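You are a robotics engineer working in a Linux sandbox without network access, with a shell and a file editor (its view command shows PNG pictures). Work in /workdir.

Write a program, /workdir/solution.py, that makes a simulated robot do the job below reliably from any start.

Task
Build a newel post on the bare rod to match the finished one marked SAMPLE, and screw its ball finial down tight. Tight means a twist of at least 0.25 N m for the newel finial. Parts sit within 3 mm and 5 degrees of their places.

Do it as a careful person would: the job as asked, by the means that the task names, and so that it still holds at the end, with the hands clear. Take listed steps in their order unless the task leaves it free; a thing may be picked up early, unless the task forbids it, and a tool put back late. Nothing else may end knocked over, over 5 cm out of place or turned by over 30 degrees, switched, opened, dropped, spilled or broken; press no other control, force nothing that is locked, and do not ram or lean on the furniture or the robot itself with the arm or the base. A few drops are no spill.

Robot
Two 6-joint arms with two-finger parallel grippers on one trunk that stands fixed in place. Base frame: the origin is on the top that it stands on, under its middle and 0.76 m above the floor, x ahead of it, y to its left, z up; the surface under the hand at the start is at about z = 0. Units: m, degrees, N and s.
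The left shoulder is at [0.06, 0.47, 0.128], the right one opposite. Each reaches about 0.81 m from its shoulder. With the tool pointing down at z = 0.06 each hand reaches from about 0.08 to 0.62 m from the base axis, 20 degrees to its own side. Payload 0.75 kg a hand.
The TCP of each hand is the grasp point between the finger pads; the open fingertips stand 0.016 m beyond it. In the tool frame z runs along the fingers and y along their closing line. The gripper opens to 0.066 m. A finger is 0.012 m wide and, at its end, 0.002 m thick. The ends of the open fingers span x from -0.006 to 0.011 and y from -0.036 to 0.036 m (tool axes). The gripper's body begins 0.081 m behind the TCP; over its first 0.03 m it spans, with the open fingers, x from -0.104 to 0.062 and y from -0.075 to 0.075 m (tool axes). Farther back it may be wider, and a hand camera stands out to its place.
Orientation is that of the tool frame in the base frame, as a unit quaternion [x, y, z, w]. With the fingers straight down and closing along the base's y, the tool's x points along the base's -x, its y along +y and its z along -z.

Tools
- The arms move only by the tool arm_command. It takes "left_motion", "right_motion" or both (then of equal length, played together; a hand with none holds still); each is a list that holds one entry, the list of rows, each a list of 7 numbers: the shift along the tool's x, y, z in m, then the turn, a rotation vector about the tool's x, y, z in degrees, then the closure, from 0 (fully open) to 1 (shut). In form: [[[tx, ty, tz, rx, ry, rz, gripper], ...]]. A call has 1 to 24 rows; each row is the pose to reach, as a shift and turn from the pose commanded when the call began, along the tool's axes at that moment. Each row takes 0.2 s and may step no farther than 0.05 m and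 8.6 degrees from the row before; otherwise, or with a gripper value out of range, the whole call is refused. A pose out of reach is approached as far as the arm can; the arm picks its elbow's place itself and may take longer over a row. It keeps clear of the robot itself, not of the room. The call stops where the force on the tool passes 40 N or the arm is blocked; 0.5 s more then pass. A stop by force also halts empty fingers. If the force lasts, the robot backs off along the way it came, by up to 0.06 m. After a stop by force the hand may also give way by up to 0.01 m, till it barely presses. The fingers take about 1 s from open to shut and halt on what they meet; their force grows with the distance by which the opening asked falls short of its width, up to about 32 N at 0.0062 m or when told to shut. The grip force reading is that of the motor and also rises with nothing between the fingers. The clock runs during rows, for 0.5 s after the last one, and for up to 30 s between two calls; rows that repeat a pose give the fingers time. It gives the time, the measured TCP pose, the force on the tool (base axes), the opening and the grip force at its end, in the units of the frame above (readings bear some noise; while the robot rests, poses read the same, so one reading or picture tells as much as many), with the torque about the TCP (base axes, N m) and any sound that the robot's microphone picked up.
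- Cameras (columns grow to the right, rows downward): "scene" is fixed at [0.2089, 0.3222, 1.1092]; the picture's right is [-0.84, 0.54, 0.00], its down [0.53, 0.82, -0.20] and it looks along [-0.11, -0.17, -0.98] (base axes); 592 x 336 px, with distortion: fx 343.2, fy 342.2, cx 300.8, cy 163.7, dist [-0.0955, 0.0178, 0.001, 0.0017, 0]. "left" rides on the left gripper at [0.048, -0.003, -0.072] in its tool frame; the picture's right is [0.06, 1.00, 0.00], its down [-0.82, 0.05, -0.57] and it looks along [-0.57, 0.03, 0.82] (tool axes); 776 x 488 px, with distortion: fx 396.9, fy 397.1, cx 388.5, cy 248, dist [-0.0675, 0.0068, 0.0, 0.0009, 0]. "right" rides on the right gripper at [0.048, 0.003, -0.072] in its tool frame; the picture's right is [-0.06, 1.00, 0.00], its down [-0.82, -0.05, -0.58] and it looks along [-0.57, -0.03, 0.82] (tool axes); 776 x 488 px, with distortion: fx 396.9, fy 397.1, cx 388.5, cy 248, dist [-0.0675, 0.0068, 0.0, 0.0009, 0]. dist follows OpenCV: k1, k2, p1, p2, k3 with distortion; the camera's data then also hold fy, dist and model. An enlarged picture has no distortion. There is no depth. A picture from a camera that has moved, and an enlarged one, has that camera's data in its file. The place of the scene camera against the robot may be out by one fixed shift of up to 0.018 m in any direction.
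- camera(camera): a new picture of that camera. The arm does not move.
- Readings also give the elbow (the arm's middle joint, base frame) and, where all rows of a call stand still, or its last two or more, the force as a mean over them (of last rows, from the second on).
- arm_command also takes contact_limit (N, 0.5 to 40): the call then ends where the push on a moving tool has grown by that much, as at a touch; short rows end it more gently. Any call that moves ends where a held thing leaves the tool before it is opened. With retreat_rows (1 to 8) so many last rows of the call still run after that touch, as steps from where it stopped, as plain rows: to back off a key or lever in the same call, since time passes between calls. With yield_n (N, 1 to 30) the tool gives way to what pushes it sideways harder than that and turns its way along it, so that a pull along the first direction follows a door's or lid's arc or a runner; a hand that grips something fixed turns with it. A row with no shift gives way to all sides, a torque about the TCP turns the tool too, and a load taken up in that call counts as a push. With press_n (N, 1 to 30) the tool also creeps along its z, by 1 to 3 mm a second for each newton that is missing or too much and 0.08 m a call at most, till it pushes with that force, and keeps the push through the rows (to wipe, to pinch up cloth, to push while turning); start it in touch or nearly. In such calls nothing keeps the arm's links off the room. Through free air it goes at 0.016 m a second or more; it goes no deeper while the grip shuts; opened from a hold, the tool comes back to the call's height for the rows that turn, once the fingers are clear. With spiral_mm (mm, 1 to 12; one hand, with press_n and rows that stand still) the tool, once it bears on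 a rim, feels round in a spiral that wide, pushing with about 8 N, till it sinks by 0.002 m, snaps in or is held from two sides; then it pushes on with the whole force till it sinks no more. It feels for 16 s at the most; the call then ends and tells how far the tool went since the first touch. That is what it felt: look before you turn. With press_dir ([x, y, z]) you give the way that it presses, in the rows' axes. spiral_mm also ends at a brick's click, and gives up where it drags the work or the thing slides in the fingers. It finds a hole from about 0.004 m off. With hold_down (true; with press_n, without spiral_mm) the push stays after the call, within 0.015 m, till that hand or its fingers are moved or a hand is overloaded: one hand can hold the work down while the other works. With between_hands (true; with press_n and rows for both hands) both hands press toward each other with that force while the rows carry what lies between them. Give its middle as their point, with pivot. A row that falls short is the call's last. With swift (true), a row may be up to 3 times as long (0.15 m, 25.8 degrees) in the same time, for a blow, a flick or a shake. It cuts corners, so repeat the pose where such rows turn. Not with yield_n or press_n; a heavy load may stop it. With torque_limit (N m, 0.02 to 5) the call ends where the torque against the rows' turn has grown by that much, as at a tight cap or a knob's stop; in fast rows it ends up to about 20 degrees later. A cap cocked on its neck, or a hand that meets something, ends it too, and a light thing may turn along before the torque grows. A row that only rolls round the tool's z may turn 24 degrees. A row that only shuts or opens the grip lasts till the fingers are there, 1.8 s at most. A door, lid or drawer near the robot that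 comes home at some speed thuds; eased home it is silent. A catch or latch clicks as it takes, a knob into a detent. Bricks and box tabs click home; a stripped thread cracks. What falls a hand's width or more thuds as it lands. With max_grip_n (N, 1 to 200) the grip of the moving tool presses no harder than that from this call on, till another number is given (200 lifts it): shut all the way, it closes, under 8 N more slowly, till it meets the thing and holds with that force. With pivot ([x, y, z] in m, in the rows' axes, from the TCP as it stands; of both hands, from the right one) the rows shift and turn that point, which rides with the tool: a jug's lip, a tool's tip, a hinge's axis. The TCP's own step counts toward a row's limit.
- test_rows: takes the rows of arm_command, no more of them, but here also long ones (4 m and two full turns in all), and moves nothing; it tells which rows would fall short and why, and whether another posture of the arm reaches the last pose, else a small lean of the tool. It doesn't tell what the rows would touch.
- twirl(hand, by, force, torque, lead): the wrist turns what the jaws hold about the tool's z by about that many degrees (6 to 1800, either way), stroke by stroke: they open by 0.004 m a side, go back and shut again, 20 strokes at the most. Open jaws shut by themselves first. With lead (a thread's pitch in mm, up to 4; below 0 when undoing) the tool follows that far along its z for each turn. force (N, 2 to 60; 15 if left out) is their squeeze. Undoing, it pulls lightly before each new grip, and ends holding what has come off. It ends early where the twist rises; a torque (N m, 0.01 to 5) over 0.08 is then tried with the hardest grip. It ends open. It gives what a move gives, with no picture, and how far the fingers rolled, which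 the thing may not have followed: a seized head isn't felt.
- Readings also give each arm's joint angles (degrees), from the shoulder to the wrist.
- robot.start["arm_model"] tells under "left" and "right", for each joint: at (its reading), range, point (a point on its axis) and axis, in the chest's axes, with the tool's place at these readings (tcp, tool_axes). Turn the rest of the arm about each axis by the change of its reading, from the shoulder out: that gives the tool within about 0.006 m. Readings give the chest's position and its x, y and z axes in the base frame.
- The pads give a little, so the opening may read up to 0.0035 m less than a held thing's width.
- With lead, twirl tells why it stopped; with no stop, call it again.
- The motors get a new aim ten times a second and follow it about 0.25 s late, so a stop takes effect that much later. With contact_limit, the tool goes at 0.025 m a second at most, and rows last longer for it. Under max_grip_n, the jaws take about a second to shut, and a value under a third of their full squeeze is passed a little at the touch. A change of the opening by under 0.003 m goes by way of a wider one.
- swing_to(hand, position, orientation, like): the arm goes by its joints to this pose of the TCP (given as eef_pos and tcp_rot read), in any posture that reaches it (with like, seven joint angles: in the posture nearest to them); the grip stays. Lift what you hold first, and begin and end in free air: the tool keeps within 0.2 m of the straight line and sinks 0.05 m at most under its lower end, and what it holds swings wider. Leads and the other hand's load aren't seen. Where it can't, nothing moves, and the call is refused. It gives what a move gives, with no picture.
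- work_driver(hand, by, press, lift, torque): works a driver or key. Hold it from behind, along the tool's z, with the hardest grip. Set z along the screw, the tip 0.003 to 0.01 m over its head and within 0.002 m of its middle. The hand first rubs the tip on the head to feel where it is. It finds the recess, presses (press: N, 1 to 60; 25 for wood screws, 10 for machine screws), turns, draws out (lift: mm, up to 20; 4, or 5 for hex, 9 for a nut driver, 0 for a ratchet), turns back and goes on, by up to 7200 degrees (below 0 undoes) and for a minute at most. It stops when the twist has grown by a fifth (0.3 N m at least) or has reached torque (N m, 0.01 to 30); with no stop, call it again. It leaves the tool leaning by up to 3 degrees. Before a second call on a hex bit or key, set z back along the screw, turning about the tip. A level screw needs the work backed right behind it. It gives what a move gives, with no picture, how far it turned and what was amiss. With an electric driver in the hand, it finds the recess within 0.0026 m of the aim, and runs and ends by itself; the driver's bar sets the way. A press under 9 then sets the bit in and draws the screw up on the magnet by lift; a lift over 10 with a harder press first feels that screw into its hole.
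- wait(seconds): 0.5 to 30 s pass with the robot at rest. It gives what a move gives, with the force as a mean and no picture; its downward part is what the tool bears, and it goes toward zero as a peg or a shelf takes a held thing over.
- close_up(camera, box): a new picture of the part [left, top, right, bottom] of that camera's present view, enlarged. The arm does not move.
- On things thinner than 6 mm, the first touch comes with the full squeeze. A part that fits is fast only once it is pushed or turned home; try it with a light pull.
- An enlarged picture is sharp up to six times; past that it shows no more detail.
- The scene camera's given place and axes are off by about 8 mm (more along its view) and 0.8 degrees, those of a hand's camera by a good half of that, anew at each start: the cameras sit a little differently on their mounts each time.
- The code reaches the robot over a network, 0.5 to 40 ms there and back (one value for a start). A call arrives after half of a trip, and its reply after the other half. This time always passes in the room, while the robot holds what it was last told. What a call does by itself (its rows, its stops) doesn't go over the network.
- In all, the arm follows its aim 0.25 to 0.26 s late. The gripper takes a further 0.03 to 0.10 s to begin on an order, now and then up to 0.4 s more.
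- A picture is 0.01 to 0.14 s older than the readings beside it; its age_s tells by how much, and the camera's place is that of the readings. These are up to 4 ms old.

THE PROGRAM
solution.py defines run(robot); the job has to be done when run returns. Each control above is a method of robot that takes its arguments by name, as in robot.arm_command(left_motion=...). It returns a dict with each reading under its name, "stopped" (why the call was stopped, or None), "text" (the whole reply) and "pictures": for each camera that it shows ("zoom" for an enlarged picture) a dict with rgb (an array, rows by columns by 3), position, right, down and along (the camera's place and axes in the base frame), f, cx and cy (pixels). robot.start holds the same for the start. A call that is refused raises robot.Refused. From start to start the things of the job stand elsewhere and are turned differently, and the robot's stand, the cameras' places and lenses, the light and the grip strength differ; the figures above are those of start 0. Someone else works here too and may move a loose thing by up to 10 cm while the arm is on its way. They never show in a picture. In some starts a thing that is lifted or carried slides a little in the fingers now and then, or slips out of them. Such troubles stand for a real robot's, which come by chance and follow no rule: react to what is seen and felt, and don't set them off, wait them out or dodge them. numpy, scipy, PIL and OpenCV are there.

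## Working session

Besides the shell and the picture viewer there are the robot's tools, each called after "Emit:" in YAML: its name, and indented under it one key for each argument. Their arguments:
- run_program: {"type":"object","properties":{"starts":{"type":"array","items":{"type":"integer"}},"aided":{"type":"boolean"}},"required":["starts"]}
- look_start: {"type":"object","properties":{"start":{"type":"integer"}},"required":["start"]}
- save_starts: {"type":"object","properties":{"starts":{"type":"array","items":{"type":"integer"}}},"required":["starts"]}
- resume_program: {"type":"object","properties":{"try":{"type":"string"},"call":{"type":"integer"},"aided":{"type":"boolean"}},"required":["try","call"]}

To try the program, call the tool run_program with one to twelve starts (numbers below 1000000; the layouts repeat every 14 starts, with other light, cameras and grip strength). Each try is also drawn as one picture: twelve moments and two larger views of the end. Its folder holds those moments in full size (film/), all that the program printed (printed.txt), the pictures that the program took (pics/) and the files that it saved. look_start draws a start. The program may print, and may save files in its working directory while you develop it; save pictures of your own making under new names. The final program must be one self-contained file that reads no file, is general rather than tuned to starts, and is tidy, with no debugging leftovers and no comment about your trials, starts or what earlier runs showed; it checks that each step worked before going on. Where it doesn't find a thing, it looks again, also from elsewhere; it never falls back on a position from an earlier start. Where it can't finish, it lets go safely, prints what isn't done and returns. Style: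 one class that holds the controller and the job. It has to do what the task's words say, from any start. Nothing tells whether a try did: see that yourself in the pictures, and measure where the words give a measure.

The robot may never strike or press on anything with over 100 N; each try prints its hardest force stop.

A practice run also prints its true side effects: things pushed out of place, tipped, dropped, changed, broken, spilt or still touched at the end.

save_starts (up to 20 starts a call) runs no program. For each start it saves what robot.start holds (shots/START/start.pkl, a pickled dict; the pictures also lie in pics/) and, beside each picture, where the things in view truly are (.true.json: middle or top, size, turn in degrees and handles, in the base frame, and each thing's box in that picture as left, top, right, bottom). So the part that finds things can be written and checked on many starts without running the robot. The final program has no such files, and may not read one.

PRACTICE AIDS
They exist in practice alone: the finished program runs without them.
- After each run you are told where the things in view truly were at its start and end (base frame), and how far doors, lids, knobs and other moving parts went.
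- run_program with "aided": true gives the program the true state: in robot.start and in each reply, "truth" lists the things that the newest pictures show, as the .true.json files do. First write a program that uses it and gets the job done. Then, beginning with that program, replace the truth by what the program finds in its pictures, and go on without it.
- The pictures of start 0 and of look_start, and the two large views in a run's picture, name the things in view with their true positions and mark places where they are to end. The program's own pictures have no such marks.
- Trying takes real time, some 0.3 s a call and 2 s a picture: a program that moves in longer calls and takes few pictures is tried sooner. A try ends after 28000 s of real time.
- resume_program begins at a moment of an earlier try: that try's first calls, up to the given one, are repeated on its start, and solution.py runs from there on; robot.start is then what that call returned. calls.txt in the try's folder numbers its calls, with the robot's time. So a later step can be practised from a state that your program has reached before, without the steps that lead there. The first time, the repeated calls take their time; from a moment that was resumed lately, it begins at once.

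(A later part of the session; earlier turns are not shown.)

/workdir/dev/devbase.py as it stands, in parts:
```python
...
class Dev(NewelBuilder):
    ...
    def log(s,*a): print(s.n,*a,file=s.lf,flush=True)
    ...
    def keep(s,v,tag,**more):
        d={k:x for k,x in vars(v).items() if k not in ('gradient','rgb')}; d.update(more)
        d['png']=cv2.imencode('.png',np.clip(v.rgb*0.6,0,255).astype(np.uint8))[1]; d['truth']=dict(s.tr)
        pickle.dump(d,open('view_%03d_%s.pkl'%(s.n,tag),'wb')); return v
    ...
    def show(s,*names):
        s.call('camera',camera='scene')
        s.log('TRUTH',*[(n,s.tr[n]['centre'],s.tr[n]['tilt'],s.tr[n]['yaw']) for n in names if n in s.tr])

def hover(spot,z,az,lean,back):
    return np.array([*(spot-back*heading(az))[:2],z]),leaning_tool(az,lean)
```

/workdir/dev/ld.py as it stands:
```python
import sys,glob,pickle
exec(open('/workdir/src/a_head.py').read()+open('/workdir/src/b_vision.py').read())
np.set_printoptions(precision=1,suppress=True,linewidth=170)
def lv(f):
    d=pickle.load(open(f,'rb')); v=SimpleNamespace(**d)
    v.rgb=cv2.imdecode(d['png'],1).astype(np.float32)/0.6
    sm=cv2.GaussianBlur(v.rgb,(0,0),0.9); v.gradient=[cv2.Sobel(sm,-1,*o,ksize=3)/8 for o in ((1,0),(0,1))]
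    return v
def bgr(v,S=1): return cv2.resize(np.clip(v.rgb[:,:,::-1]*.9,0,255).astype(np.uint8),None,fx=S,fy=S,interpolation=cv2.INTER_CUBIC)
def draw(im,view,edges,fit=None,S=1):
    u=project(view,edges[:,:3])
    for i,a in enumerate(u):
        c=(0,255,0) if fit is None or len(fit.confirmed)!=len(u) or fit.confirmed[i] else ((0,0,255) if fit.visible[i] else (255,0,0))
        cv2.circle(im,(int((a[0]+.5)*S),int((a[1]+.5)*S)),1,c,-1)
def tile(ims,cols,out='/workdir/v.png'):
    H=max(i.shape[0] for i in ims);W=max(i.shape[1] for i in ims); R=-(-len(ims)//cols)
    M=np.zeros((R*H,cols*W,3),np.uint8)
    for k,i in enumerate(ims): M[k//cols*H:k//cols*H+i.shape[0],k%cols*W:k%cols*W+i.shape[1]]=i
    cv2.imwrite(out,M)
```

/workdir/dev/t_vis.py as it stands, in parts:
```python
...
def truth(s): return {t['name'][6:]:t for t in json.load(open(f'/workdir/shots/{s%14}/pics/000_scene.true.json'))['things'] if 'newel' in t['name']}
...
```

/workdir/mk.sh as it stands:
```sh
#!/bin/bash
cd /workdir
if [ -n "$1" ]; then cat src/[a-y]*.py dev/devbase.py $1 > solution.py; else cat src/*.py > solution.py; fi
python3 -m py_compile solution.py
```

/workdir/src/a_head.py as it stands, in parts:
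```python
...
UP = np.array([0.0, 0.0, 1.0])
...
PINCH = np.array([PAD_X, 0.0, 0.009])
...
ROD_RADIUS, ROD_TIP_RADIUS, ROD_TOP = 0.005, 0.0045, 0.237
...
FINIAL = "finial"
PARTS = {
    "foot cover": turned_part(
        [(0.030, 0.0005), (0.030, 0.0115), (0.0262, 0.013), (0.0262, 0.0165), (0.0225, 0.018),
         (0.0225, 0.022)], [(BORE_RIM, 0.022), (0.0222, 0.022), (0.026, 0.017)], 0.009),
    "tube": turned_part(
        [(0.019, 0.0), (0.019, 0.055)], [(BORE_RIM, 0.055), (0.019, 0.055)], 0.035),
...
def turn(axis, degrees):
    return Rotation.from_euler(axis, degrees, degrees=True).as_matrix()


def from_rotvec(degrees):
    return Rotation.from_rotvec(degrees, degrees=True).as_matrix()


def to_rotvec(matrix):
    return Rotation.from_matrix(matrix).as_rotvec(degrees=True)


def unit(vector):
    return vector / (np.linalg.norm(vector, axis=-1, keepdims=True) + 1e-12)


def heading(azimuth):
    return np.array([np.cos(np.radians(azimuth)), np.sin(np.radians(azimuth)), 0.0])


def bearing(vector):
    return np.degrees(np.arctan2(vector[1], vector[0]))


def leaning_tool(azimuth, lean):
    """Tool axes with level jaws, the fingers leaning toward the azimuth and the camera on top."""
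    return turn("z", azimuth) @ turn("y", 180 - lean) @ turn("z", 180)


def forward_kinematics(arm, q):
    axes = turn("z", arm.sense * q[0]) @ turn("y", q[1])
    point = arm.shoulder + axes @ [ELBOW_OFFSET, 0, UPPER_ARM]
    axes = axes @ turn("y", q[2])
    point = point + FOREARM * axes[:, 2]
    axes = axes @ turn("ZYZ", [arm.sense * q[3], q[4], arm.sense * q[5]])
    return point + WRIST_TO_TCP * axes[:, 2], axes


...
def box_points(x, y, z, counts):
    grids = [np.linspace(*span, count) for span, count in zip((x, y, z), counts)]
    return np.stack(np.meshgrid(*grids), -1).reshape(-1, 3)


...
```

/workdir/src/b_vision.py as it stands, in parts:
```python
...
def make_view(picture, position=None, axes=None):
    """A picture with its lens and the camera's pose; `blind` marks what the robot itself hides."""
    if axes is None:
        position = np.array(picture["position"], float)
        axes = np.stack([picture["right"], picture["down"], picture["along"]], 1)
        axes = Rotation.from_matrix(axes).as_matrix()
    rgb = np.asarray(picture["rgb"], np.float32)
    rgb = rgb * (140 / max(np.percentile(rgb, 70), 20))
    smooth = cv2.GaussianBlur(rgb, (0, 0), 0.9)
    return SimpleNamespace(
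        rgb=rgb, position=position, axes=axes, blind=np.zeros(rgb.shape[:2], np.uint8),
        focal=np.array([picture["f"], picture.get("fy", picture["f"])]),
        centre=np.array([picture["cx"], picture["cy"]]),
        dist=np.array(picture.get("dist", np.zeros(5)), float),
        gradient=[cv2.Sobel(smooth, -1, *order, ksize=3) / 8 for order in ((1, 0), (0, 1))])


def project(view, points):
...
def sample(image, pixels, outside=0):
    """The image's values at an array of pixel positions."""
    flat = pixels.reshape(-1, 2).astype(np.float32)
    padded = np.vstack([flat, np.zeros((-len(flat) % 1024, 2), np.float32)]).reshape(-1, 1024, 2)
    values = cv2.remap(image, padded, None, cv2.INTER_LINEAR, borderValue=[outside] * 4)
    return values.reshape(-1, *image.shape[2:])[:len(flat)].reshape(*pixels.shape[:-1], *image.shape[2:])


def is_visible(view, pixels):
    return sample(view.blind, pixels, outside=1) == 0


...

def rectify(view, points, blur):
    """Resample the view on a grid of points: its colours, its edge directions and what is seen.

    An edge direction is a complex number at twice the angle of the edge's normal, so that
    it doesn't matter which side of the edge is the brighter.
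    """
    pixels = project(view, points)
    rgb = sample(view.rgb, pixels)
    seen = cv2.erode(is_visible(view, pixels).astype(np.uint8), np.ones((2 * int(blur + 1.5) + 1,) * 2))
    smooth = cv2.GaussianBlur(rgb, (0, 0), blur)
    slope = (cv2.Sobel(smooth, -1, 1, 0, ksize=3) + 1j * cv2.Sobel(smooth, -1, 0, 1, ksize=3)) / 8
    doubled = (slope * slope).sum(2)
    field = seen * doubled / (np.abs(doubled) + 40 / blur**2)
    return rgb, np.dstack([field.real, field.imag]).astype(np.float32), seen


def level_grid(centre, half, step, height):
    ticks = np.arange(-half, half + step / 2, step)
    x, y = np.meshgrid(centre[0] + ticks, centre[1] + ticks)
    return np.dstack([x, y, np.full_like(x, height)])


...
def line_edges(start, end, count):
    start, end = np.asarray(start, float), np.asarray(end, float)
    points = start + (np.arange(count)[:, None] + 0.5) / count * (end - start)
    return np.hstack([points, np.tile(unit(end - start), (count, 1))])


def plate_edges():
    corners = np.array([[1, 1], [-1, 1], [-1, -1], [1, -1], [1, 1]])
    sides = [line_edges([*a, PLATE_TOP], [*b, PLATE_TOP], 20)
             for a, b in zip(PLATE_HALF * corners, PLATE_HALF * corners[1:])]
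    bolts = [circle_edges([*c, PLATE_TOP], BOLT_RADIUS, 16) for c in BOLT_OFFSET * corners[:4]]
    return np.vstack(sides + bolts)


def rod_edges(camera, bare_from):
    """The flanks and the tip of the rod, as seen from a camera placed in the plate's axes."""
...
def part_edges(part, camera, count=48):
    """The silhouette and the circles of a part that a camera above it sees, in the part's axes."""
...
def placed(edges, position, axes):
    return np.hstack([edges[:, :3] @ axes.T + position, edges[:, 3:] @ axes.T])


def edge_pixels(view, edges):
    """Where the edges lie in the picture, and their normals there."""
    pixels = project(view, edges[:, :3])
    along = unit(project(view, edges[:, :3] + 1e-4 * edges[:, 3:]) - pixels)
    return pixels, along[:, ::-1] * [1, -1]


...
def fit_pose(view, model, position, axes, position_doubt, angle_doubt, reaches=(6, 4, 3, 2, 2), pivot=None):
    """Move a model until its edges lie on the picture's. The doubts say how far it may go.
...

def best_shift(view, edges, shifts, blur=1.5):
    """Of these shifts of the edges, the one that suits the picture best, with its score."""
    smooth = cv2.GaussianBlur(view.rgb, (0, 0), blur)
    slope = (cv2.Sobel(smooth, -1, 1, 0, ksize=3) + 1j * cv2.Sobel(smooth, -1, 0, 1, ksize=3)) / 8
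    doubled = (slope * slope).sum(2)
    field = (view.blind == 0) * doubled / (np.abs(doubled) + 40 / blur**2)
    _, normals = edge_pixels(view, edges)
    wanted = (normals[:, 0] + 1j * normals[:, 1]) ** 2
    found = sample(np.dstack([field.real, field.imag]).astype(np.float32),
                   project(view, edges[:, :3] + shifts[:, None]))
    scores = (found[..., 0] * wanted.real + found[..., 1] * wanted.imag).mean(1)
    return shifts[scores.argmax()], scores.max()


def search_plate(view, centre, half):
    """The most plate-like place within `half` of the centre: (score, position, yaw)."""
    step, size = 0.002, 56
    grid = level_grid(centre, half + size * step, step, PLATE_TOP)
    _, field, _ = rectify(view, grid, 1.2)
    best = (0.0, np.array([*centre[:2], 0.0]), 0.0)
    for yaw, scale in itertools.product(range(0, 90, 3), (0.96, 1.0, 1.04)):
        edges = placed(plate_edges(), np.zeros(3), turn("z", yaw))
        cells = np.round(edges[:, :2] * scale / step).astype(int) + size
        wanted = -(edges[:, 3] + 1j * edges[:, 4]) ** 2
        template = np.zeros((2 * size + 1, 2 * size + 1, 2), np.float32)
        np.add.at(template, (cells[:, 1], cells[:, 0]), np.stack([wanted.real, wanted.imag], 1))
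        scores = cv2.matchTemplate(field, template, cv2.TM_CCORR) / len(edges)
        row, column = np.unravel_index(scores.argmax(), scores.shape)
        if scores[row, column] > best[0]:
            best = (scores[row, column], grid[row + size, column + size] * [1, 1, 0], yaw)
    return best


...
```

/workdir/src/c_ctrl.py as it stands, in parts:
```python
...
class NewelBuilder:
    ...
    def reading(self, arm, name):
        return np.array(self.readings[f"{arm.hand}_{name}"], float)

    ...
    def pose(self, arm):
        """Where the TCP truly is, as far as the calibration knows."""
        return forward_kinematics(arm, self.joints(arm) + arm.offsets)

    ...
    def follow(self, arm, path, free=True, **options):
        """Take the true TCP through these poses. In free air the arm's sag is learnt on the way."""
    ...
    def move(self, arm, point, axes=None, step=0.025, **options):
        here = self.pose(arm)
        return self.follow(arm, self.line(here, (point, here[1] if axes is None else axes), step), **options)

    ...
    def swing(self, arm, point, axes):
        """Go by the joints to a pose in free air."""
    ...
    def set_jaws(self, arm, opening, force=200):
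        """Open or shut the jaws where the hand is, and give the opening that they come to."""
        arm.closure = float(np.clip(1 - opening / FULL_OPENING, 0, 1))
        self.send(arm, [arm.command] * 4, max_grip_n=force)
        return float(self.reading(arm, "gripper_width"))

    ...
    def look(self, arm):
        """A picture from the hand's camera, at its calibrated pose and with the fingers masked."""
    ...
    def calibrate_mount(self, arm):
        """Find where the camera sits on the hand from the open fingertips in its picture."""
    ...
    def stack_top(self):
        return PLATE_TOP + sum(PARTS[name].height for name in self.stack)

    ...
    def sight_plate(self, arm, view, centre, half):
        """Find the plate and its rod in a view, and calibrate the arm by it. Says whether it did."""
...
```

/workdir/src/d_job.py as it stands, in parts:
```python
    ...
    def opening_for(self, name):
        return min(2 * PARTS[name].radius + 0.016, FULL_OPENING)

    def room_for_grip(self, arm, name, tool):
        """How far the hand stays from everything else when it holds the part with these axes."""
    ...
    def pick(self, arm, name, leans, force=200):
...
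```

View /workdir/v.png

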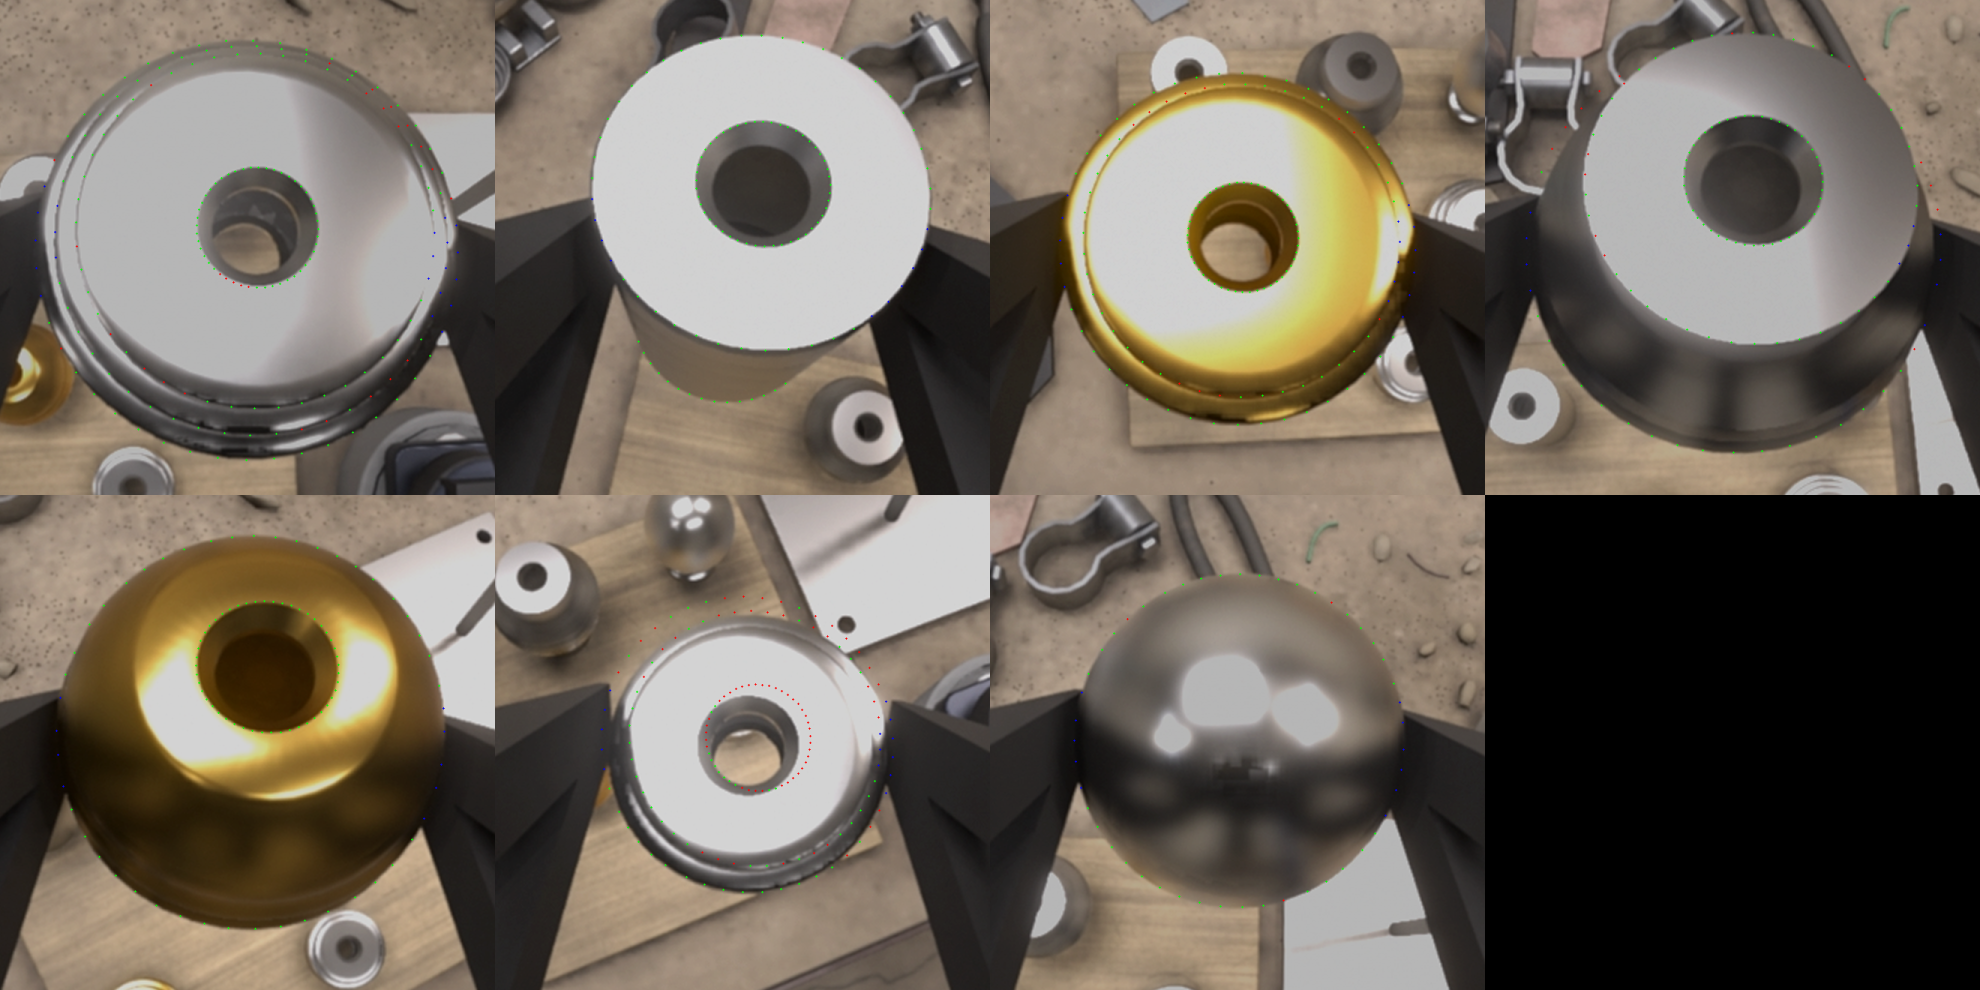

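```bash
cd /workdir
cat >> src/d_job.py <<'EOF'

    # ------------------------------------------------------------ the held part

    def held_pose(self, arm):
        tcp, tool = self.pose(arm)
        return tcp + tool @ arm.held.position, tool @ arm.held.axes

    def still_holds(self, arm):
        return self.reading(arm, "gripper_width") > arm.held.width - 0.008

    def see_held(self, arm):
        """Measure how the part sits in the fingers now. Gives how far it has slid."""
        view, held = self.look(arm), arm.held
        part, (tcp, tool) = PARTS[held.name], view.tool
        view.position, view.axes = tool.T @ (view.position - tcp), tool.T @ view.axes
        middle = part.grip * UP

        def fitted(position, axes):
            return fit_pose(view, lambda camera: part_edges(part, camera), position, axes,
                            (0.003, 0.001, 0.003), (1.0, 3.0, 1.0), pivot=middle)

        fit = fitted(held.position, held.axes)
        if fit.support < 0.75:
            shifts = box_points((-0.014, 0.014), (-0.001, 0.001), (-0.014, 0.014), (33, 3, 33))
            guesses = []
            for tilt in range(-18, 19, 6):
                axes = turn("y", tilt) @ held.axes
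                position = held.position + (held.axes - axes) @ middle
                edges = placed(part_edges(part, (view.position - position) @ axes, 24), position, axes)
                shift, score = best_shift(view, edges, shifts)
                guesses.append((score - 0.003 * abs(tilt), position + shift, axes))
            fit = max(fit, fitted(*max(guesses, key=lambda guess: guess[0])[1:]), key=lambda fit: fit.support)
        slide = np.linalg.norm(fit.position - held.position)
        if fit.support > 0.55:
            held.position, held.axes = fit.position, fit.axes
        return slide

    def upright_grip(self, arm, azimuth):
        """The tool's axes that hold the part upright, with the fingers toward the azimuth."""
        axis = arm.held.axes[:, 2]
        across = unit(np.array([0.0, 1.0, 0.0]) - axis * axis[1])
        forward = np.cross(axis, across)
        return turn("z", azimuth) @ np.stack([forward, -across, axis])

    def carrying_pose(self, arm, foot, azimuth):
        """The TCP's pose that puts the held part upright with its foot at this point."""
        tool = self.upright_grip(arm, azimuth)
        return foot - tool @ arm.held.position, tool

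    def pivot_held(self, arm, lean):
        """With the part on the rod and the grip eased, lean the fingers further about their pads."""
        tcp, tool = self.pose(arm)
        foot, axes = self.held_pose(arm)
        azimuth, start = tool_angles(tool)
        pads = foot + UP * max(np.clip((tcp + tool @ PINCH - foot)[2], 0, PARTS[arm.held.name].height), 0)
        pinch = tool.T @ (pads - tcp)
        self.set_jaws(arm, 0, 5)
        tools = [leaning_tool(azimuth, angle) for angle in np.linspace(start, lean, int(abs(lean - start) / 1.5) + 2)]
        self.follow(arm, [(pads - axes @ pinch, axes) for axes in tools[1:]], free=False)
        self.set_jaws(arm, 0, 200)
        tcp, tool = self.pose(arm)
        arm.held.position, arm.held.axes = tool.T @ (foot - tcp), tool.T
EOF
python3 - <<'EOF'
s=open('/workdir/src/a_head.py').read()
s=s.replace('''def forward_kinematics''','''def tool_angles(tool):
    """The azimuth and the lean of a tool with level jaws."""
    azimuth = bearing(np.cross(UP, tool[:, 1]))
    return azimuth, np.degrees(np.arctan2(tool[:, 2] @ heading(azimuth), -tool[2, 2]))


def forward_kinematics''')
open('/workdir/src/a_head.py','w').write(s)
EOF
cat > dev/e9.py <<'EOF'
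def run(robot):
    d=Dev(robot); L,R=d.arms
    c=np.array([*d.tr['foot plate']['centre'][:2],0])
    for k,(az,lean,back,z) in enumerate(((-105,40,.06,.33),(-150,45,.05,.29),(-125,25,.04,.28))):
        d.swing(L,*hover(c,z,az,lean,back))
        if k==0: m=L.mount; d.log('mount',d.calibrate_mount(L),(L.mount-m)*1000)
        d.log('plate',d.sight_plate(L,d.look(L),c,0.07),L.offsets,L.mount_twist,L.plate and (L.plate.position-c)*1000)
    plans={'foot cover':(-100,24),'tube':(-130,30),'collar':(-170,25),'urn':(-130,30),'bead':(-130,45),'neck ring':(-150,45),'finial':(-125,45)}
    for i,name in enumerate(plans):
        d.show(name); part=PARTS[name]
        d.loose={n:np.array([*d.tr[n]['centre'][:2],d.tr[n]['foot_top_z'][0]]) for n in PARTS if n not in d.stack}
        T=leaning_tool(*plans[name]); d.log('room',name,d.room_for_grip(L,name,T)); d.plan_grip=lambda *a:T
        d.pick(L,name,None); d.log('HELD',name,L.held.position*1000,L.held.width)
        az=plans[name][0]; foot=d.held_pose(L)[0]; tip=L.plate.position+ROD_TOP*UP
        d.move(L,*d.carrying_pose(L,np.array([*foot[:2],.265]),az),.02)
        if not d.still_holds(L): print(name,'lost'); return
        az=-125
        d.move(L,*d.carrying_pose(L,tip+.028*UP,az),.02)
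        if not d.still_holds(L): print(name,'lost'); return
        d.log('slide',d.see_held(L)*1000,L.held.position*1000)
        for h,st in ((.015,.005),(.006,.003)):
            d.move(L,*d.carrying_pose(L,tip+h*UP,az),st)
        d.show(name,'foot plate'); e=(np.array(d.tr[name]['centre'])-d.tr['foot plate']['centre'])[:2]*1000
        d.move(L,*d.carrying_pose(L,tip-.010*UP,az),.002,free=False); z=d.held_pose(L)[0][2]-tip[2]; d.show(name,'foot plate')
        print(name,'err',e,'depth %.1f'%(z*1000),'true %.0f'%(1000*d.tr[name]['foot_top_z'][0]-237))
        if name==FINIAL: break
        if z>-.005: return
        seat=d.stack_top()
        d.move(L,*d.carrying_pose(L,np.array([*tip[:2],max(ROD_TOP-part.height-.008,seat)]),az),.004,free=False); d.show(name,'foot plate')
        if plans[name][1]<42:
            d.pivot_held(L,44); d.show(name,'foot plate'); d.log('slide',d.see_held(L)*1000,L.held.position*1000,tool_angles(d.upright_grip(L,0)))
        z0=d.held_pose(L)[0][2]; n=int((z0-seat)/.04)+1
        for k in range(1,n+1):
            a=az+(-30*k/n if i==0 else 0); z=z0+(seat-.001-z0)*k/n
            r=d.move(L,*d.carrying_pose(L,np.array([*tip[:2],z]),a),.006,free=False,contact_limit=12); d.log('foot',(d.held_pose(L)[0]-[*tip[:2],z])*1000); d.show(name,'foot plate')
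            if r['stopped']: break
        d.set_jaws(L,d.opening_for(name)); L.held=None; d.show(name,'foot plate'); d.stack.append(name)
        p,A=d.pose(L); a=tool_angles(A)[0]
        d.move(L,p-.05*A[:,2],A,.01); d.move(L,np.array([*(p-.05*A[:,2])[:2],.3]),A); d.show(name,'foot plate')
        d.move(L,*hover(c,.29,-125,40,.04))
        d.log('plate',d.sight_plate(L,d.look(L),c,0.07),L.offsets,L.mount_twist,L.plate and (L.plate.position-c)*1000)
    d.look(L); d.set_jaws(L,.066); d.show(FINIAL); p,A=d.pose(L); d.move(L,p-.06*A[:,2],A,.01); d.show(FINIAL); d.look(L)
EOF
./mk.sh dev/e9.py
```

```text
(no output)
```

Emit:
run_program:
  starts: [1]
  aided: true

```text
start 1: the program ran to its end; ended at 28 s after 27 calls; force stops 0; side effects: newel cover is still touched; picture: runs/014_start1/film.png
truly, at the start (base frame, m): newel foot plate middle [0.139, -0.016, 0.118], turned -84.0 degrees; newel foot cover middle [0.09, 0.125, 0.026], turned -90.0 degrees; newel tube middle [0.16, 0.285, 0.043], turned -90.0 degrees; newel collar middle [0.03, 0.285, 0.023], turned -90.0 degrees; newel urn middle [0.16, 0.2, 0.045], turned -90.0 degrees; newel bead middle [0.078, 0.22, 0.038], turned -90.0 degrees; newel neck ring middle [0.015, 0.165, 0.023], turned -90.0 degrees; newel finial middle [0.17, 0.115, 0.045], turned -90.0 degrees; gear wheel middle [0.512, -0.521, 0.04], turned -90.0 degrees; cement flake middle [0.394, -0.38, 0.002], turned 29.0 degrees; cement flake middle [0.458, -0.39, 0.002], turned 71.0 degrees; cement flake middle [0.448, -0.354, 0.002], turned 48.0 degrees; cement flake middle [0.487, -0.335, 0.002], turned 35.0 degrees; wire end middle [0.461, -0.314, 0.001], turned -47.0 degrees; cement flake middle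 [0.426, -0.3, 0.002], turned 13.0 degrees; rusty plate middle [0.296, -0.332, 0.002], turned -90.0 degrees
truly, at the end (base frame, m): newel foot plate middle [0.139, -0.016, 0.118], turned -84.0 degrees; newel foot cover middle [0.14, -0.019, 0.247], turned -116.0 degrees; newel tube middle [0.16, 0.285, 0.043], turned -90.0 degrees; newel collar middle [0.03, 0.285, 0.023], turned -90.0 degrees; newel urn middle [0.16, 0.2, 0.045], turned -90.0 degrees; newel bead middle [0.078, 0.22, 0.038], turned -90.0 degrees; newel neck ring middle [0.015, 0.165, 0.023], turned -90.0 degrees; newel finial middle [0.17, 0.115, 0.045], turned -90.0 degrees; gear wheel middle [0.512, -0.521, 0.04], turned -90.0 degrees; cement flake middle [0.394, -0.38, 0.002], turned 29.0 degrees; cement flake middle [0.458, -0.39, 0.002], turned 71.0 degrees; cement flake middle [0.448, -0.354, 0.002], turned 48.0 degrees; cement flake middle [0.487, -0.335, 0.002], turned 35.0 degrees; wire end middle [0.461, -0.314, 0.001], turned -47.0 degrees; cement flake middle [0.426, -0.3, 0.002], turned 13.0 degrees; rusty plate middle [0.296, -0.332, 0.002], turned -90.0 degrees
foot cover err [ 1. -4.] depth 1.0 true -2
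```

```bash
cd /workdir && cat runs/014_start1/dev.log | cut -c1-170
```

```text
1 swing_to l t 2.4 p [155.3  43.3 332. ] az -105 lean 40.0 F [-3.2, 10.6, -6.8] w 65.9 0.1  
2 mount True [-2.  -5.6 -6.5]
3 plate True [ 0.   0.5  0.4 -0.  -0.7 -0.3] [0.  0.1 0. ] [ -5.4 -10.3   0. ]
4 swing_to l t 4.9 p [182.6   8.1 287.8] az -150 lean 44.8 F [-8.7, 14.3, -7.3] w 65.9 0.0  
5 plate True [-0.  -0.6  1.1 -3.1 -2.5  5.1] [ 0.1 -0.1 -0.1] [12.3 -6.5  0. ]
6 swing_to l t 6.5 p [161.4  15.6 278.2] az -125 lean 25.3 F [7.1, -15.8, 7.8] w 65.9 0.0  
7 plate True [-0.  -0.5  1.  -3.1 -2.   4.3] [-0.4 -0.2 -0.1] [10.7 -3.3  0. ]
8 TRUTH ('foot cover', [0.09, 0.125, 0.026], 0, -90.0)
8 room foot cover 0.006382050834079101
9 swing_to l t 8.7 p [ 90.8 132.8 236.9] az -100 lean 24.6 F [4.5, -10.5, 4.6] w 65.9 0.0  
10 arm_command l t 10.0 p [ 90.9 131.8 131.7] az -100 lean 23.9 F [-0.1, 0.1, 5.0] w 65.9 0.1  
12 arm_command l t 11.8 p [ 97.3 130.   70.3] az -100 lean 23.6 F [0.3, -0.6, 5.3] w 65.9 0.0  
14 arm_command l t 13.2 p [ 98.2 133.4  50.9] az -100 lean 23.8 F [0.7, -1.5, 5.5] w 65.9 0.1  
16 arm_command l t 14.9 p [ 97.7 133.5  32.5] az -100 lean 24.5 F [-0.3, -0.1, 10.6] w 65.8 0.0  
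18 arm_command l t 16.7 p [ 98.7 132.6  32. ] az -100 lean 24.6 F [2.0, 0.3, 10.0] w 57.9 32.3 {'max_grip_n': 200} 
19 HELD foot cover [-4.   1.3 19.7] 0.0579
20 arm_command l t 20.1 p [100.7 132.9 282.6] az -99 lean 24.7 F [-0.8, 8.3, -8.4] w 57.9 33.7  
21 arm_command l t 22.2 p [152.2 -16.7 281.3] az -125 lean 24.5 F [-5.5, 15.3, -9.8] w 57.9 32.6  
22 slide 5.463308009004971 [-1.4  0.5 14.9]
23 arm_command l t 24.4 p [152.5 -18.1 262.3] az -125 lean 23.0 F [7.1, -19.5, 6.6] w 57.9 32.6  
24 arm_command l t 25.4 p [152.6 -15.3 257.3] az -125 lean 23.2 F [5.2, -19.1, 7.1] w 57.9 32.3  
25 TRUTH ('foot cover', [0.14, -0.02, 0.251], 1, -116.0) ('foot plate', [0.139, -0.016, 0.118], 0, -84.0)
26 arm_command l t 27.8 p [152.2 -13.4 252.2] az -125 lean 24.3 F [5.5, -12.4, 11.4] w 57.9 32.9  
27 TRUTH ('foot cover', [0.14, -0.019, 0.247], 1, -116.0) ('foot plate', [0.139, -0.016, 0.118], 0, -84.0)
```

```bash
cd /workdir && cat > dev/t_loc.py <<'EOF'
exec(open('/workdir/dev/ld.py').read())
run='/workdir/runs/014_start1'
ims=[]
for k in (3,5,7):
    v=lv(glob.glob(run+'/view_%03d_*'%k)[0]); c=np.array([*v.truth['foot plate']['centre'][:2],0])
    s,pos,yaw=search_plate(v,c,.07)
    f=fit_pose(v,lambda c:plate_edges(),pos,turn('z',yaw),.03,5,(8,6,4,3))
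    m=lambda cam:np.vstack([plate_edges(),rod_edges(cam,.008)])
    f=fit_pose(v,m,f.position,f.axes,.01,2,(8,6,4,3,2,2))
    print(k,'%.2f'%f.support,'base',(f.position-c)*1000,'tip',(f.position+f.axes[:,2]*ROD_TOP-c)*1000,to_rotvec(f.axes))
    im=bgr(v); draw(im,v,placed(m((v.position-f.position)@f.axes),f.position,f.axes),f); ims.append(im[:330,130:650])
name='foot cover'; part=PARTS[name]
for k,hp in ((17,None),(19,[-4,1.3,19.7]),(22,[-1.4,.5,14.9])):
    v=lv(glob.glob(run+'/view_%03d_*'%k)[0]); p,A=v.tool; im=bgr(v,2)
    if hp: pos=p+A@hp/1000; draw(im,v,placed(part_edges(part,(v.position-pos)),pos,np.eye(3)),None,2)
    ims.append(im[20:680,500:1150][::1,::1])
ims=[cv2.resize(i,(650,int(650*i.shape[0]/i.shape[1]))) for i in ims]
tile(ims,3)
EOF
python3 dev/t_loc.py
```

```text
3 0.85 base [-7.2 -7.9  6.1] tip [ -6.7  -7.  243.1] [-0.2  0.1  3.9]
5 0.92 base [ -7.4 -16.    2.4] tip [  0.9  -3.5 239. ] [-2.9  2.1  4.5]
7 0.93 base [12.8 -8.2  1.5] tip [ 12.1  -2.6 238.4] [-1.4 -0.   9.8]
```

View /workdir/v.png

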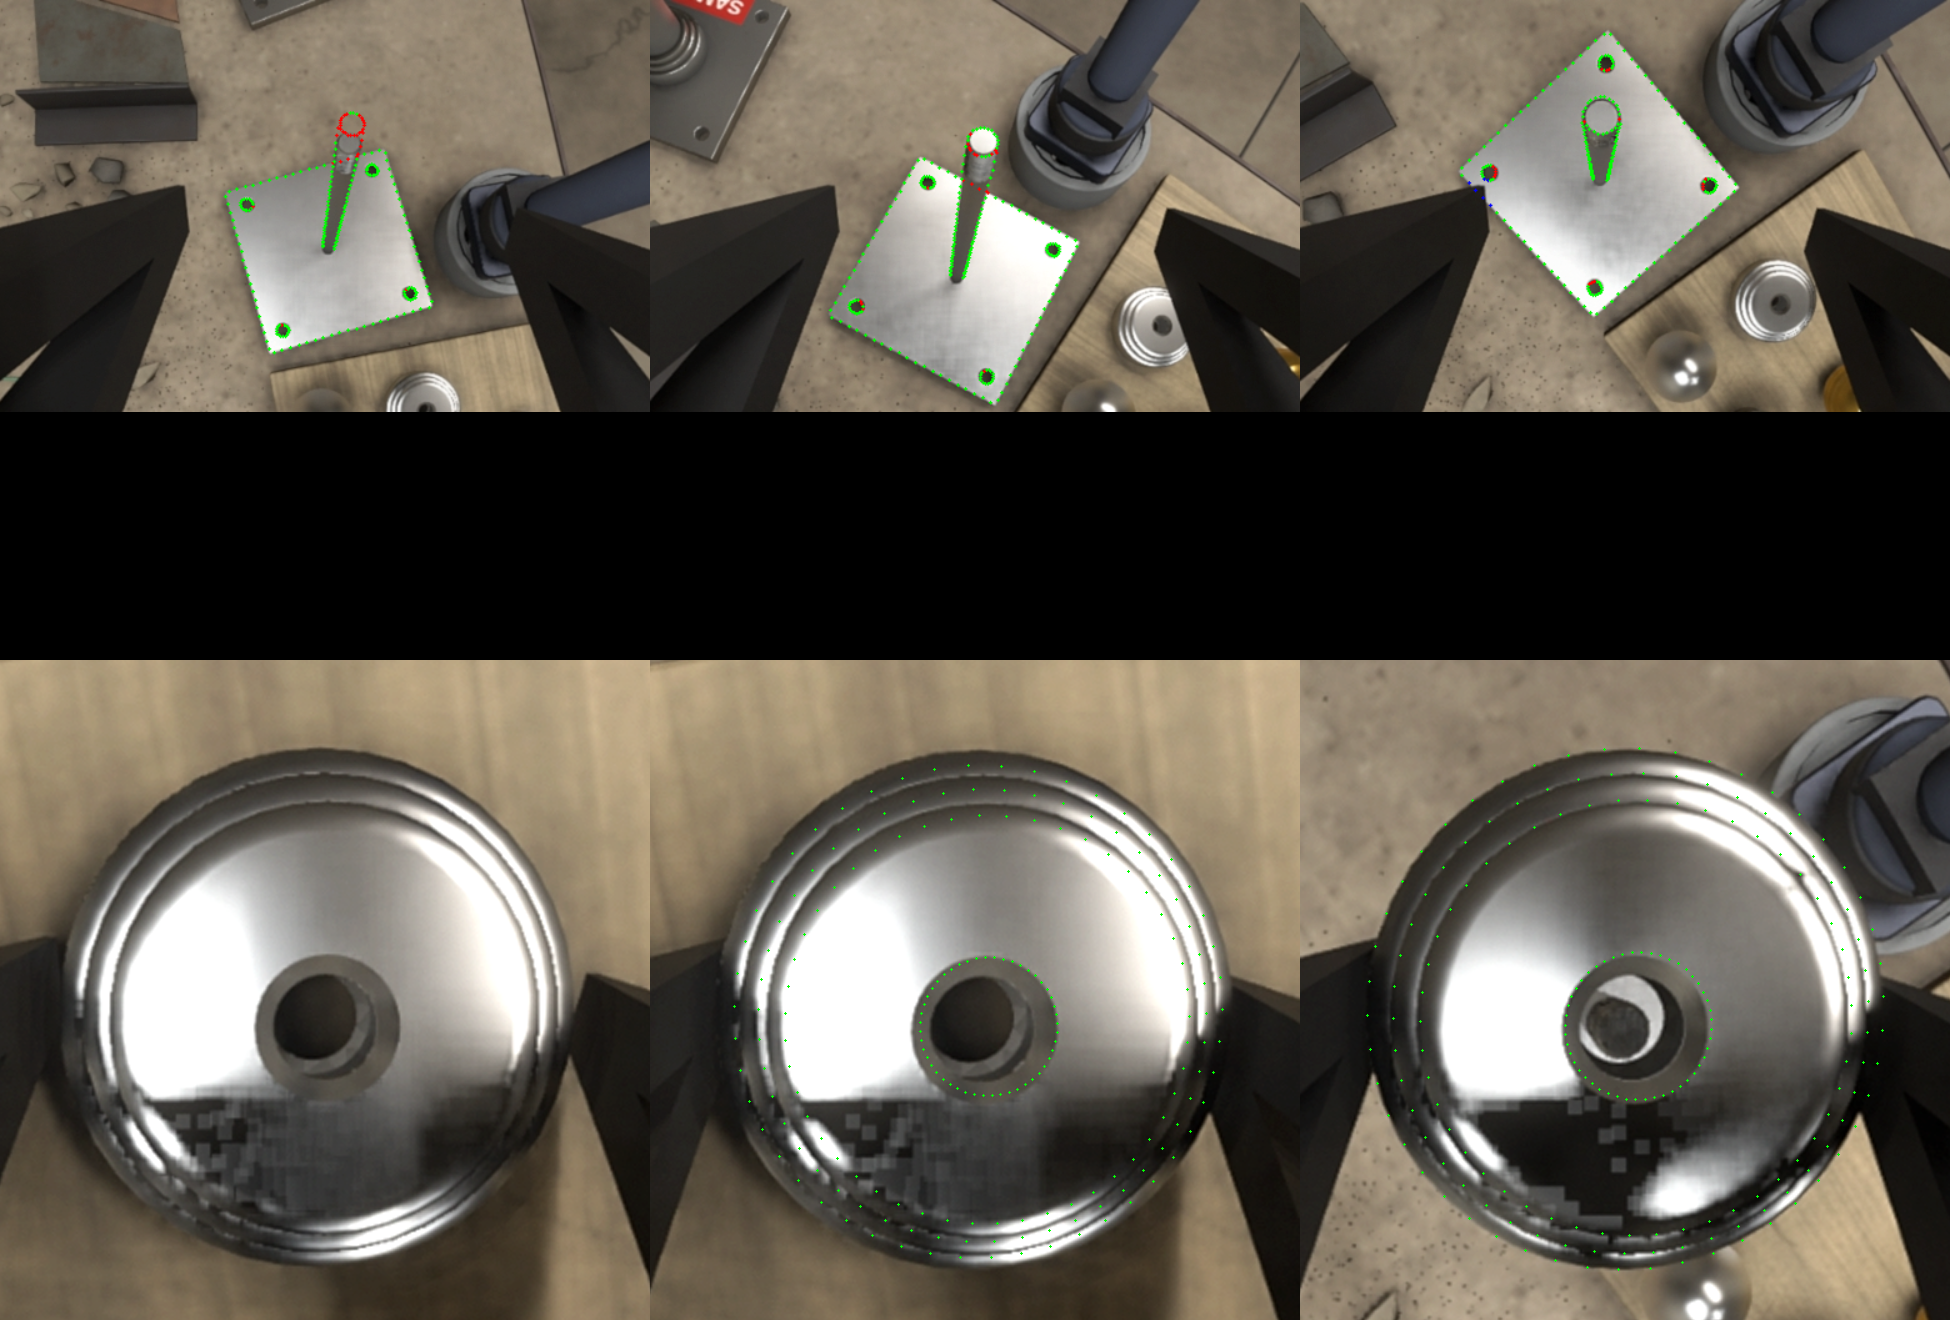

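```bash
cd /workdir && python3 - <<'EOF'
s=open('src/b_vision.py').read()
a=s.index("def rectify"); b=s.index("def level_grid")
s=s[:a]+'''def edge_field(rgb, blur):
    """The picture's edges as vectors of length up to 1, whatever their contrast.

    A vector points at twice the angle of the edge's normal, so that it doesn't matter which
    side of the edge is the brighter.
    """
    smooth = cv2.GaussianBlur(rgb, (0, 0), blur)
    slope = (cv2.Sobel(smooth, -1, 1, 0, ksize=3) + 1j * cv2.Sobel(smooth, -1, 0, 1, ksize=3)) / 8
    doubled = (slope * slope).sum(2)
    nearby = cv2.dilate(np.abs(doubled), np.ones((2 * int(blur + 0.8) + 1,) * 2))
    field = doubled / (nearby + 30 / blur**2)
    return np.dstack([field.real, field.imag]).astype(np.float32)


def rectify(view, points, blur):
    """Resample the view on a grid of points: its colours, its edge field and what is seen."""
    pixels = project(view, points)
    rgb = sample(view.rgb, pixels)
    seen = cv2.erode(is_visible(view, pixels).astype(np.uint8), np.ones((2 * int(blur + 1.5) + 1,) * 2))
    return rgb, edge_field(rgb, blur) * seen[..., None], seen


'''+s[b:]
a=s.index("def best_shift"); b=s.index("def search_plate")
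s=s[:a]+'''def edge_agreement(view, edges, points, blur=1.5):
    """How well the picture bears out each edge, from -1 to 1, if it is moved to these points."""
    if blur not in view.fields:
        view.fields[blur] = edge_field(view.rgb, blur) * (view.blind == 0)[..., None]
    _, normals = edge_pixels(view, edges)
    wanted = (normals[:, 0] + 1j * normals[:, 1]) ** 2
    found = sample(view.fields[blur], project(view, points))
    return found[..., 0] * wanted.real + found[..., 1] * wanted.imag


def best_shift(view, edges, shifts, blur=1.5):
    """Of these shifts of the edges, the one that suits the picture best, with its score."""
    scores = edge_agreement(view, edges, edges[:, :3] + shifts[:, None], blur).mean(1)
    return shifts[scores.argmax()], scores.max()


def fit_part(view, part, position, search, depth):
    """Fit a standing part to a view, within `search` sideways and `depth` up or down."""
    def model(camera):
        return part_edges(part, camera)

    ray = (position + part.grip * UP - view.position) / (position[2] + part.grip - view.position[2])
    pixel = (view.position[2] - position[2]) / view.focal[0]
    for half, step, rise, blur in ((search, 3 * pixel, 0.004, 3.0), (4 * pixel, pixel, 0.001, 1.5)):
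        count = 2 * int(half / step) + 1
        shifts = box_points((-half, half), (-half, half), (-depth, depth), (count, count, 2 * int(depth / rise) + 1))
        shifts[:, :2] += shifts[:, 2:] * ray[:2]
        edges = placed(part_edges(part, view.position - position, 32), position, np.eye(3))
        position = position + best_shift(view, edges, shifts, blur)[0]
        depth = min(depth, 0.004)
    return fit_pose(view, model, position, np.eye(3), (0.003, 0.003, 0.002), 0.01, reaches=(3, 2, 2))


def fit_post(view, position, axes, bare_from):
    """Fit the plate with its rod to a view. `rod_support` tells how well the rod's end is borne out."""
    def model(camera):
        return np.vstack([plate_edges(), rod_edges(camera, bare_from)])

    fit = fit_pose(view, lambda camera: plate_edges(), position, axes, 0.03, 4, (8, 6, 4, 3))
    rod = rod_edges((view.position - fit.position) @ fit.axes, bare_from)
    beyond = np.vstack([line_edges(flank[:3] * [1, 1, 0] + (ROD_TOP + 0.005) * UP,
                                   flank[:3] * [1, 1, 0] + (ROD_TOP + 0.02) * UP, 5) for flank in rod[[0, -25]]])
    weights = np.r_[np.full(len(rod) - 24, 1 / (len(rod) - 24)), np.full(24, 1 / 24), np.full(10, -0.04)]
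    edges = np.vstack([rod, beyond])
    shifts = box_points((-0.016, 0.016), (-0.016, 0.016), (0, 0), (65, 65, 1))
    standing = placed(edges, fit.position, fit.axes)
    points = standing[:, :3] + shifts[:, None] * edges[:, 2:3] / ROD_TOP
    shift = shifts[(edge_agreement(view, standing, points) @ weights).argmax()]
    axes = from_rotvec(np.degrees(np.cross(UP, shift) / ROD_TOP)) @ fit.axes
    fit = fit_pose(view, model, fit.position, axes, 0.01, 2, (4, 3, 2, 2))
    fit.rod_support = min(fit.confirmed[len(plate_edges()):-24].mean(), 1.3 * fit.confirmed[-24:].mean())
    return fit


'''+s[b:]
s=s.replace("blind=np.zeros(rgb.shape[:2], np.uint8),","blind=np.zeros(rgb.shape[:2], np.uint8), fields={},")
open('src/b_vision.py','w').write(s)
s=open('dev/ld.py').read().replace("    return v\n","    v.fields={}\n    return v\n",1); open('dev/ld.py','w').write(s)
s=open('dev/devbase.py').read().replace("('gradient','rgb')","('gradient','rgb','fields')"); open('dev/devbase.py','w').write(s)
EOF
cat > dev/t_post.py <<'EOF'
exec(open('/workdir/dev/ld.py').read())
import time
ims=[]
for f in sorted(glob.glob('/workdir/runs/01[034]*/view_00[357]_run.pkl')+glob.glob('/workdir/runs/008*/view_00[68]_run.pkl')+glob.glob('/workdir/runs/008*/view_0[12][0913]_run.pkl')):
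    v=lv(f); c=np.array([*v.truth['foot plate']['centre'][:2],0]); t=time.time()
    s,pos,yaw=search_plate(v,c,.07); t1=time.time()
    fit=fit_post(v,pos,turn('z',yaw),.008)
    print(f[14:-8],'%.2f %.2f %.2f'%(s,fit.support,fit.rod_support),'base',(fit.position-c)*1000,to_rotvec(fit.axes)[:2],'%.1f %.1f'%(t1-t,time.time()-t1))
    m=lambda cam:np.vstack([plate_edges(),rod_edges(cam,.008)])
    im=bgr(v); draw(im,v,placed(m((v.position-fit.position)@fit.axes),fit.position,fit.axes),fit); ims.append(im[:300,230:560])
tile(ims,6)
EOF
python3 dev/t_post.py
```

```text
008_start5/view_006 0.69 0.94 0.81 base [ -5.5 -13.3   6.6] [-1.7  1.1] 0.3 0.3
008_start5/view_008 0.69 0.92 0.65 base [ 0.5  5.1 -2.2] [ 1.3 -0.3] 0.3 0.2
008_start5/view_010 0.83 0.90 0.65 base [-4.   0.8  1.5] [-0.1 -0.2] 0.3 0.2
008_start5/view_019 0.73 0.94 0.81 base [-0.5 14.9  7.8] [ 2.4 -0.2] 0.3 0.2
008_start5/view_021 0.75 0.88 0.70 base [-4.4 -3.4  3.4] [0.6 0.3] 0.3 0.2
008_start5/view_023 0.77 0.94 1.00 base [ 0.7 -1.8  3. ] [0.3 0.1] 0.3 0.2
008_start7/view_006 0.58 0.95 0.98 base [-24.6   5.    0.9] [4.1 3.5] 0.3 0.2
008_start7/view_008 0.65 0.88 0.98 base [14.2  5.2 -1.6] [ 0.6 -1.2] 0.3 0.2
008_start7/view_010 0.79 0.94 1.00 base [18.   0.1  1.5] [-0.9 -0.7] 0.3 0.1
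008_start7/view_019 0.66 0.95 0.98 base [  0.  -19.5  -7.9] [-1.7  2.4] 0.3 0.1
008_start7/view_021 0.68 0.93 0.65 base [ 6.3  3.3 -0.9] [-0.7 -0.1] 0.3 0.2
008_start7/view_023 0.85 0.96 1.00 base [-0.4  1.9  1. ] [0.2 0.2] 0.4 0.2
010_start5/view_003 0.71 0.96 0.98 base [ -5.7 -13.    6.5] [-1.6  1.2] 0.4 0.2
010_start5/view_005 0.69 0.92 0.60 base [ 0.8  5.1 -2.3] [ 1.4 -0.3] 0.4 0.2
010_start5/view_007 0.84 0.91 0.76 base [-3.4  0.6  1.1] [-0.1 -0.3] 0.4 0.2
013_start0/view_003 0.76 0.92 0.60 base [-17.9   3.4   5.5] [-0.9  3.2] 0.4 0.2
013_start0/view_005 0.62 0.83 0.92 base [ 4.5 -0.8  6.2] [-2.3  1. ] 0.4 0.2
013_start0/view_007 0.58 0.72 0.60 base [1.9 7.9 1.4] [-1.2  3.3] 0.4 0.2
013_start1/view_003 0.67 0.97 1.00 base [-7.3 -8.9  3.5] [-1.8  0.7] 0.4 0.2
013_start1/view_005 0.62 0.92 0.76 base [ -8.4 -15.8   3.3] [-2.9  1.8] 0.4 0.2
013_start1/view_007 0.74 0.94 1.00 base [10.6 -8.9  0.9] [-1.4  0.1] 0.4 0.2
013_start5/view_003 0.69 0.94 0.81 base [ -5.2 -13.2   6.3] [-1.7  1.1] 0.4 0.2
013_start5/view_005 0.77 0.91 0.60 base [ 0.   5.9 -1.9] [ 1.5 -0.3] 0.3 0.2
013_start5/view_007 0.86 0.93 0.87 base [-4.1  0.5  1.8] [-0.2 -0.3] 0.3 0.2
014_start1/view_003 0.64 0.97 1.00 base [-7.3 -8.1  4.7] [-1.7  0.8] 0.3 0.2
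014_start1/view_005 0.62 0.91 0.76 base [ -7.3 -16.    2.5] [-2.9  1.8] 0.4 0.2
014_start1/view_007 0.71 0.93 1.00 base [12.8 -8.2  1.5] [-1.4 -0. ] 0.4 0.2
```

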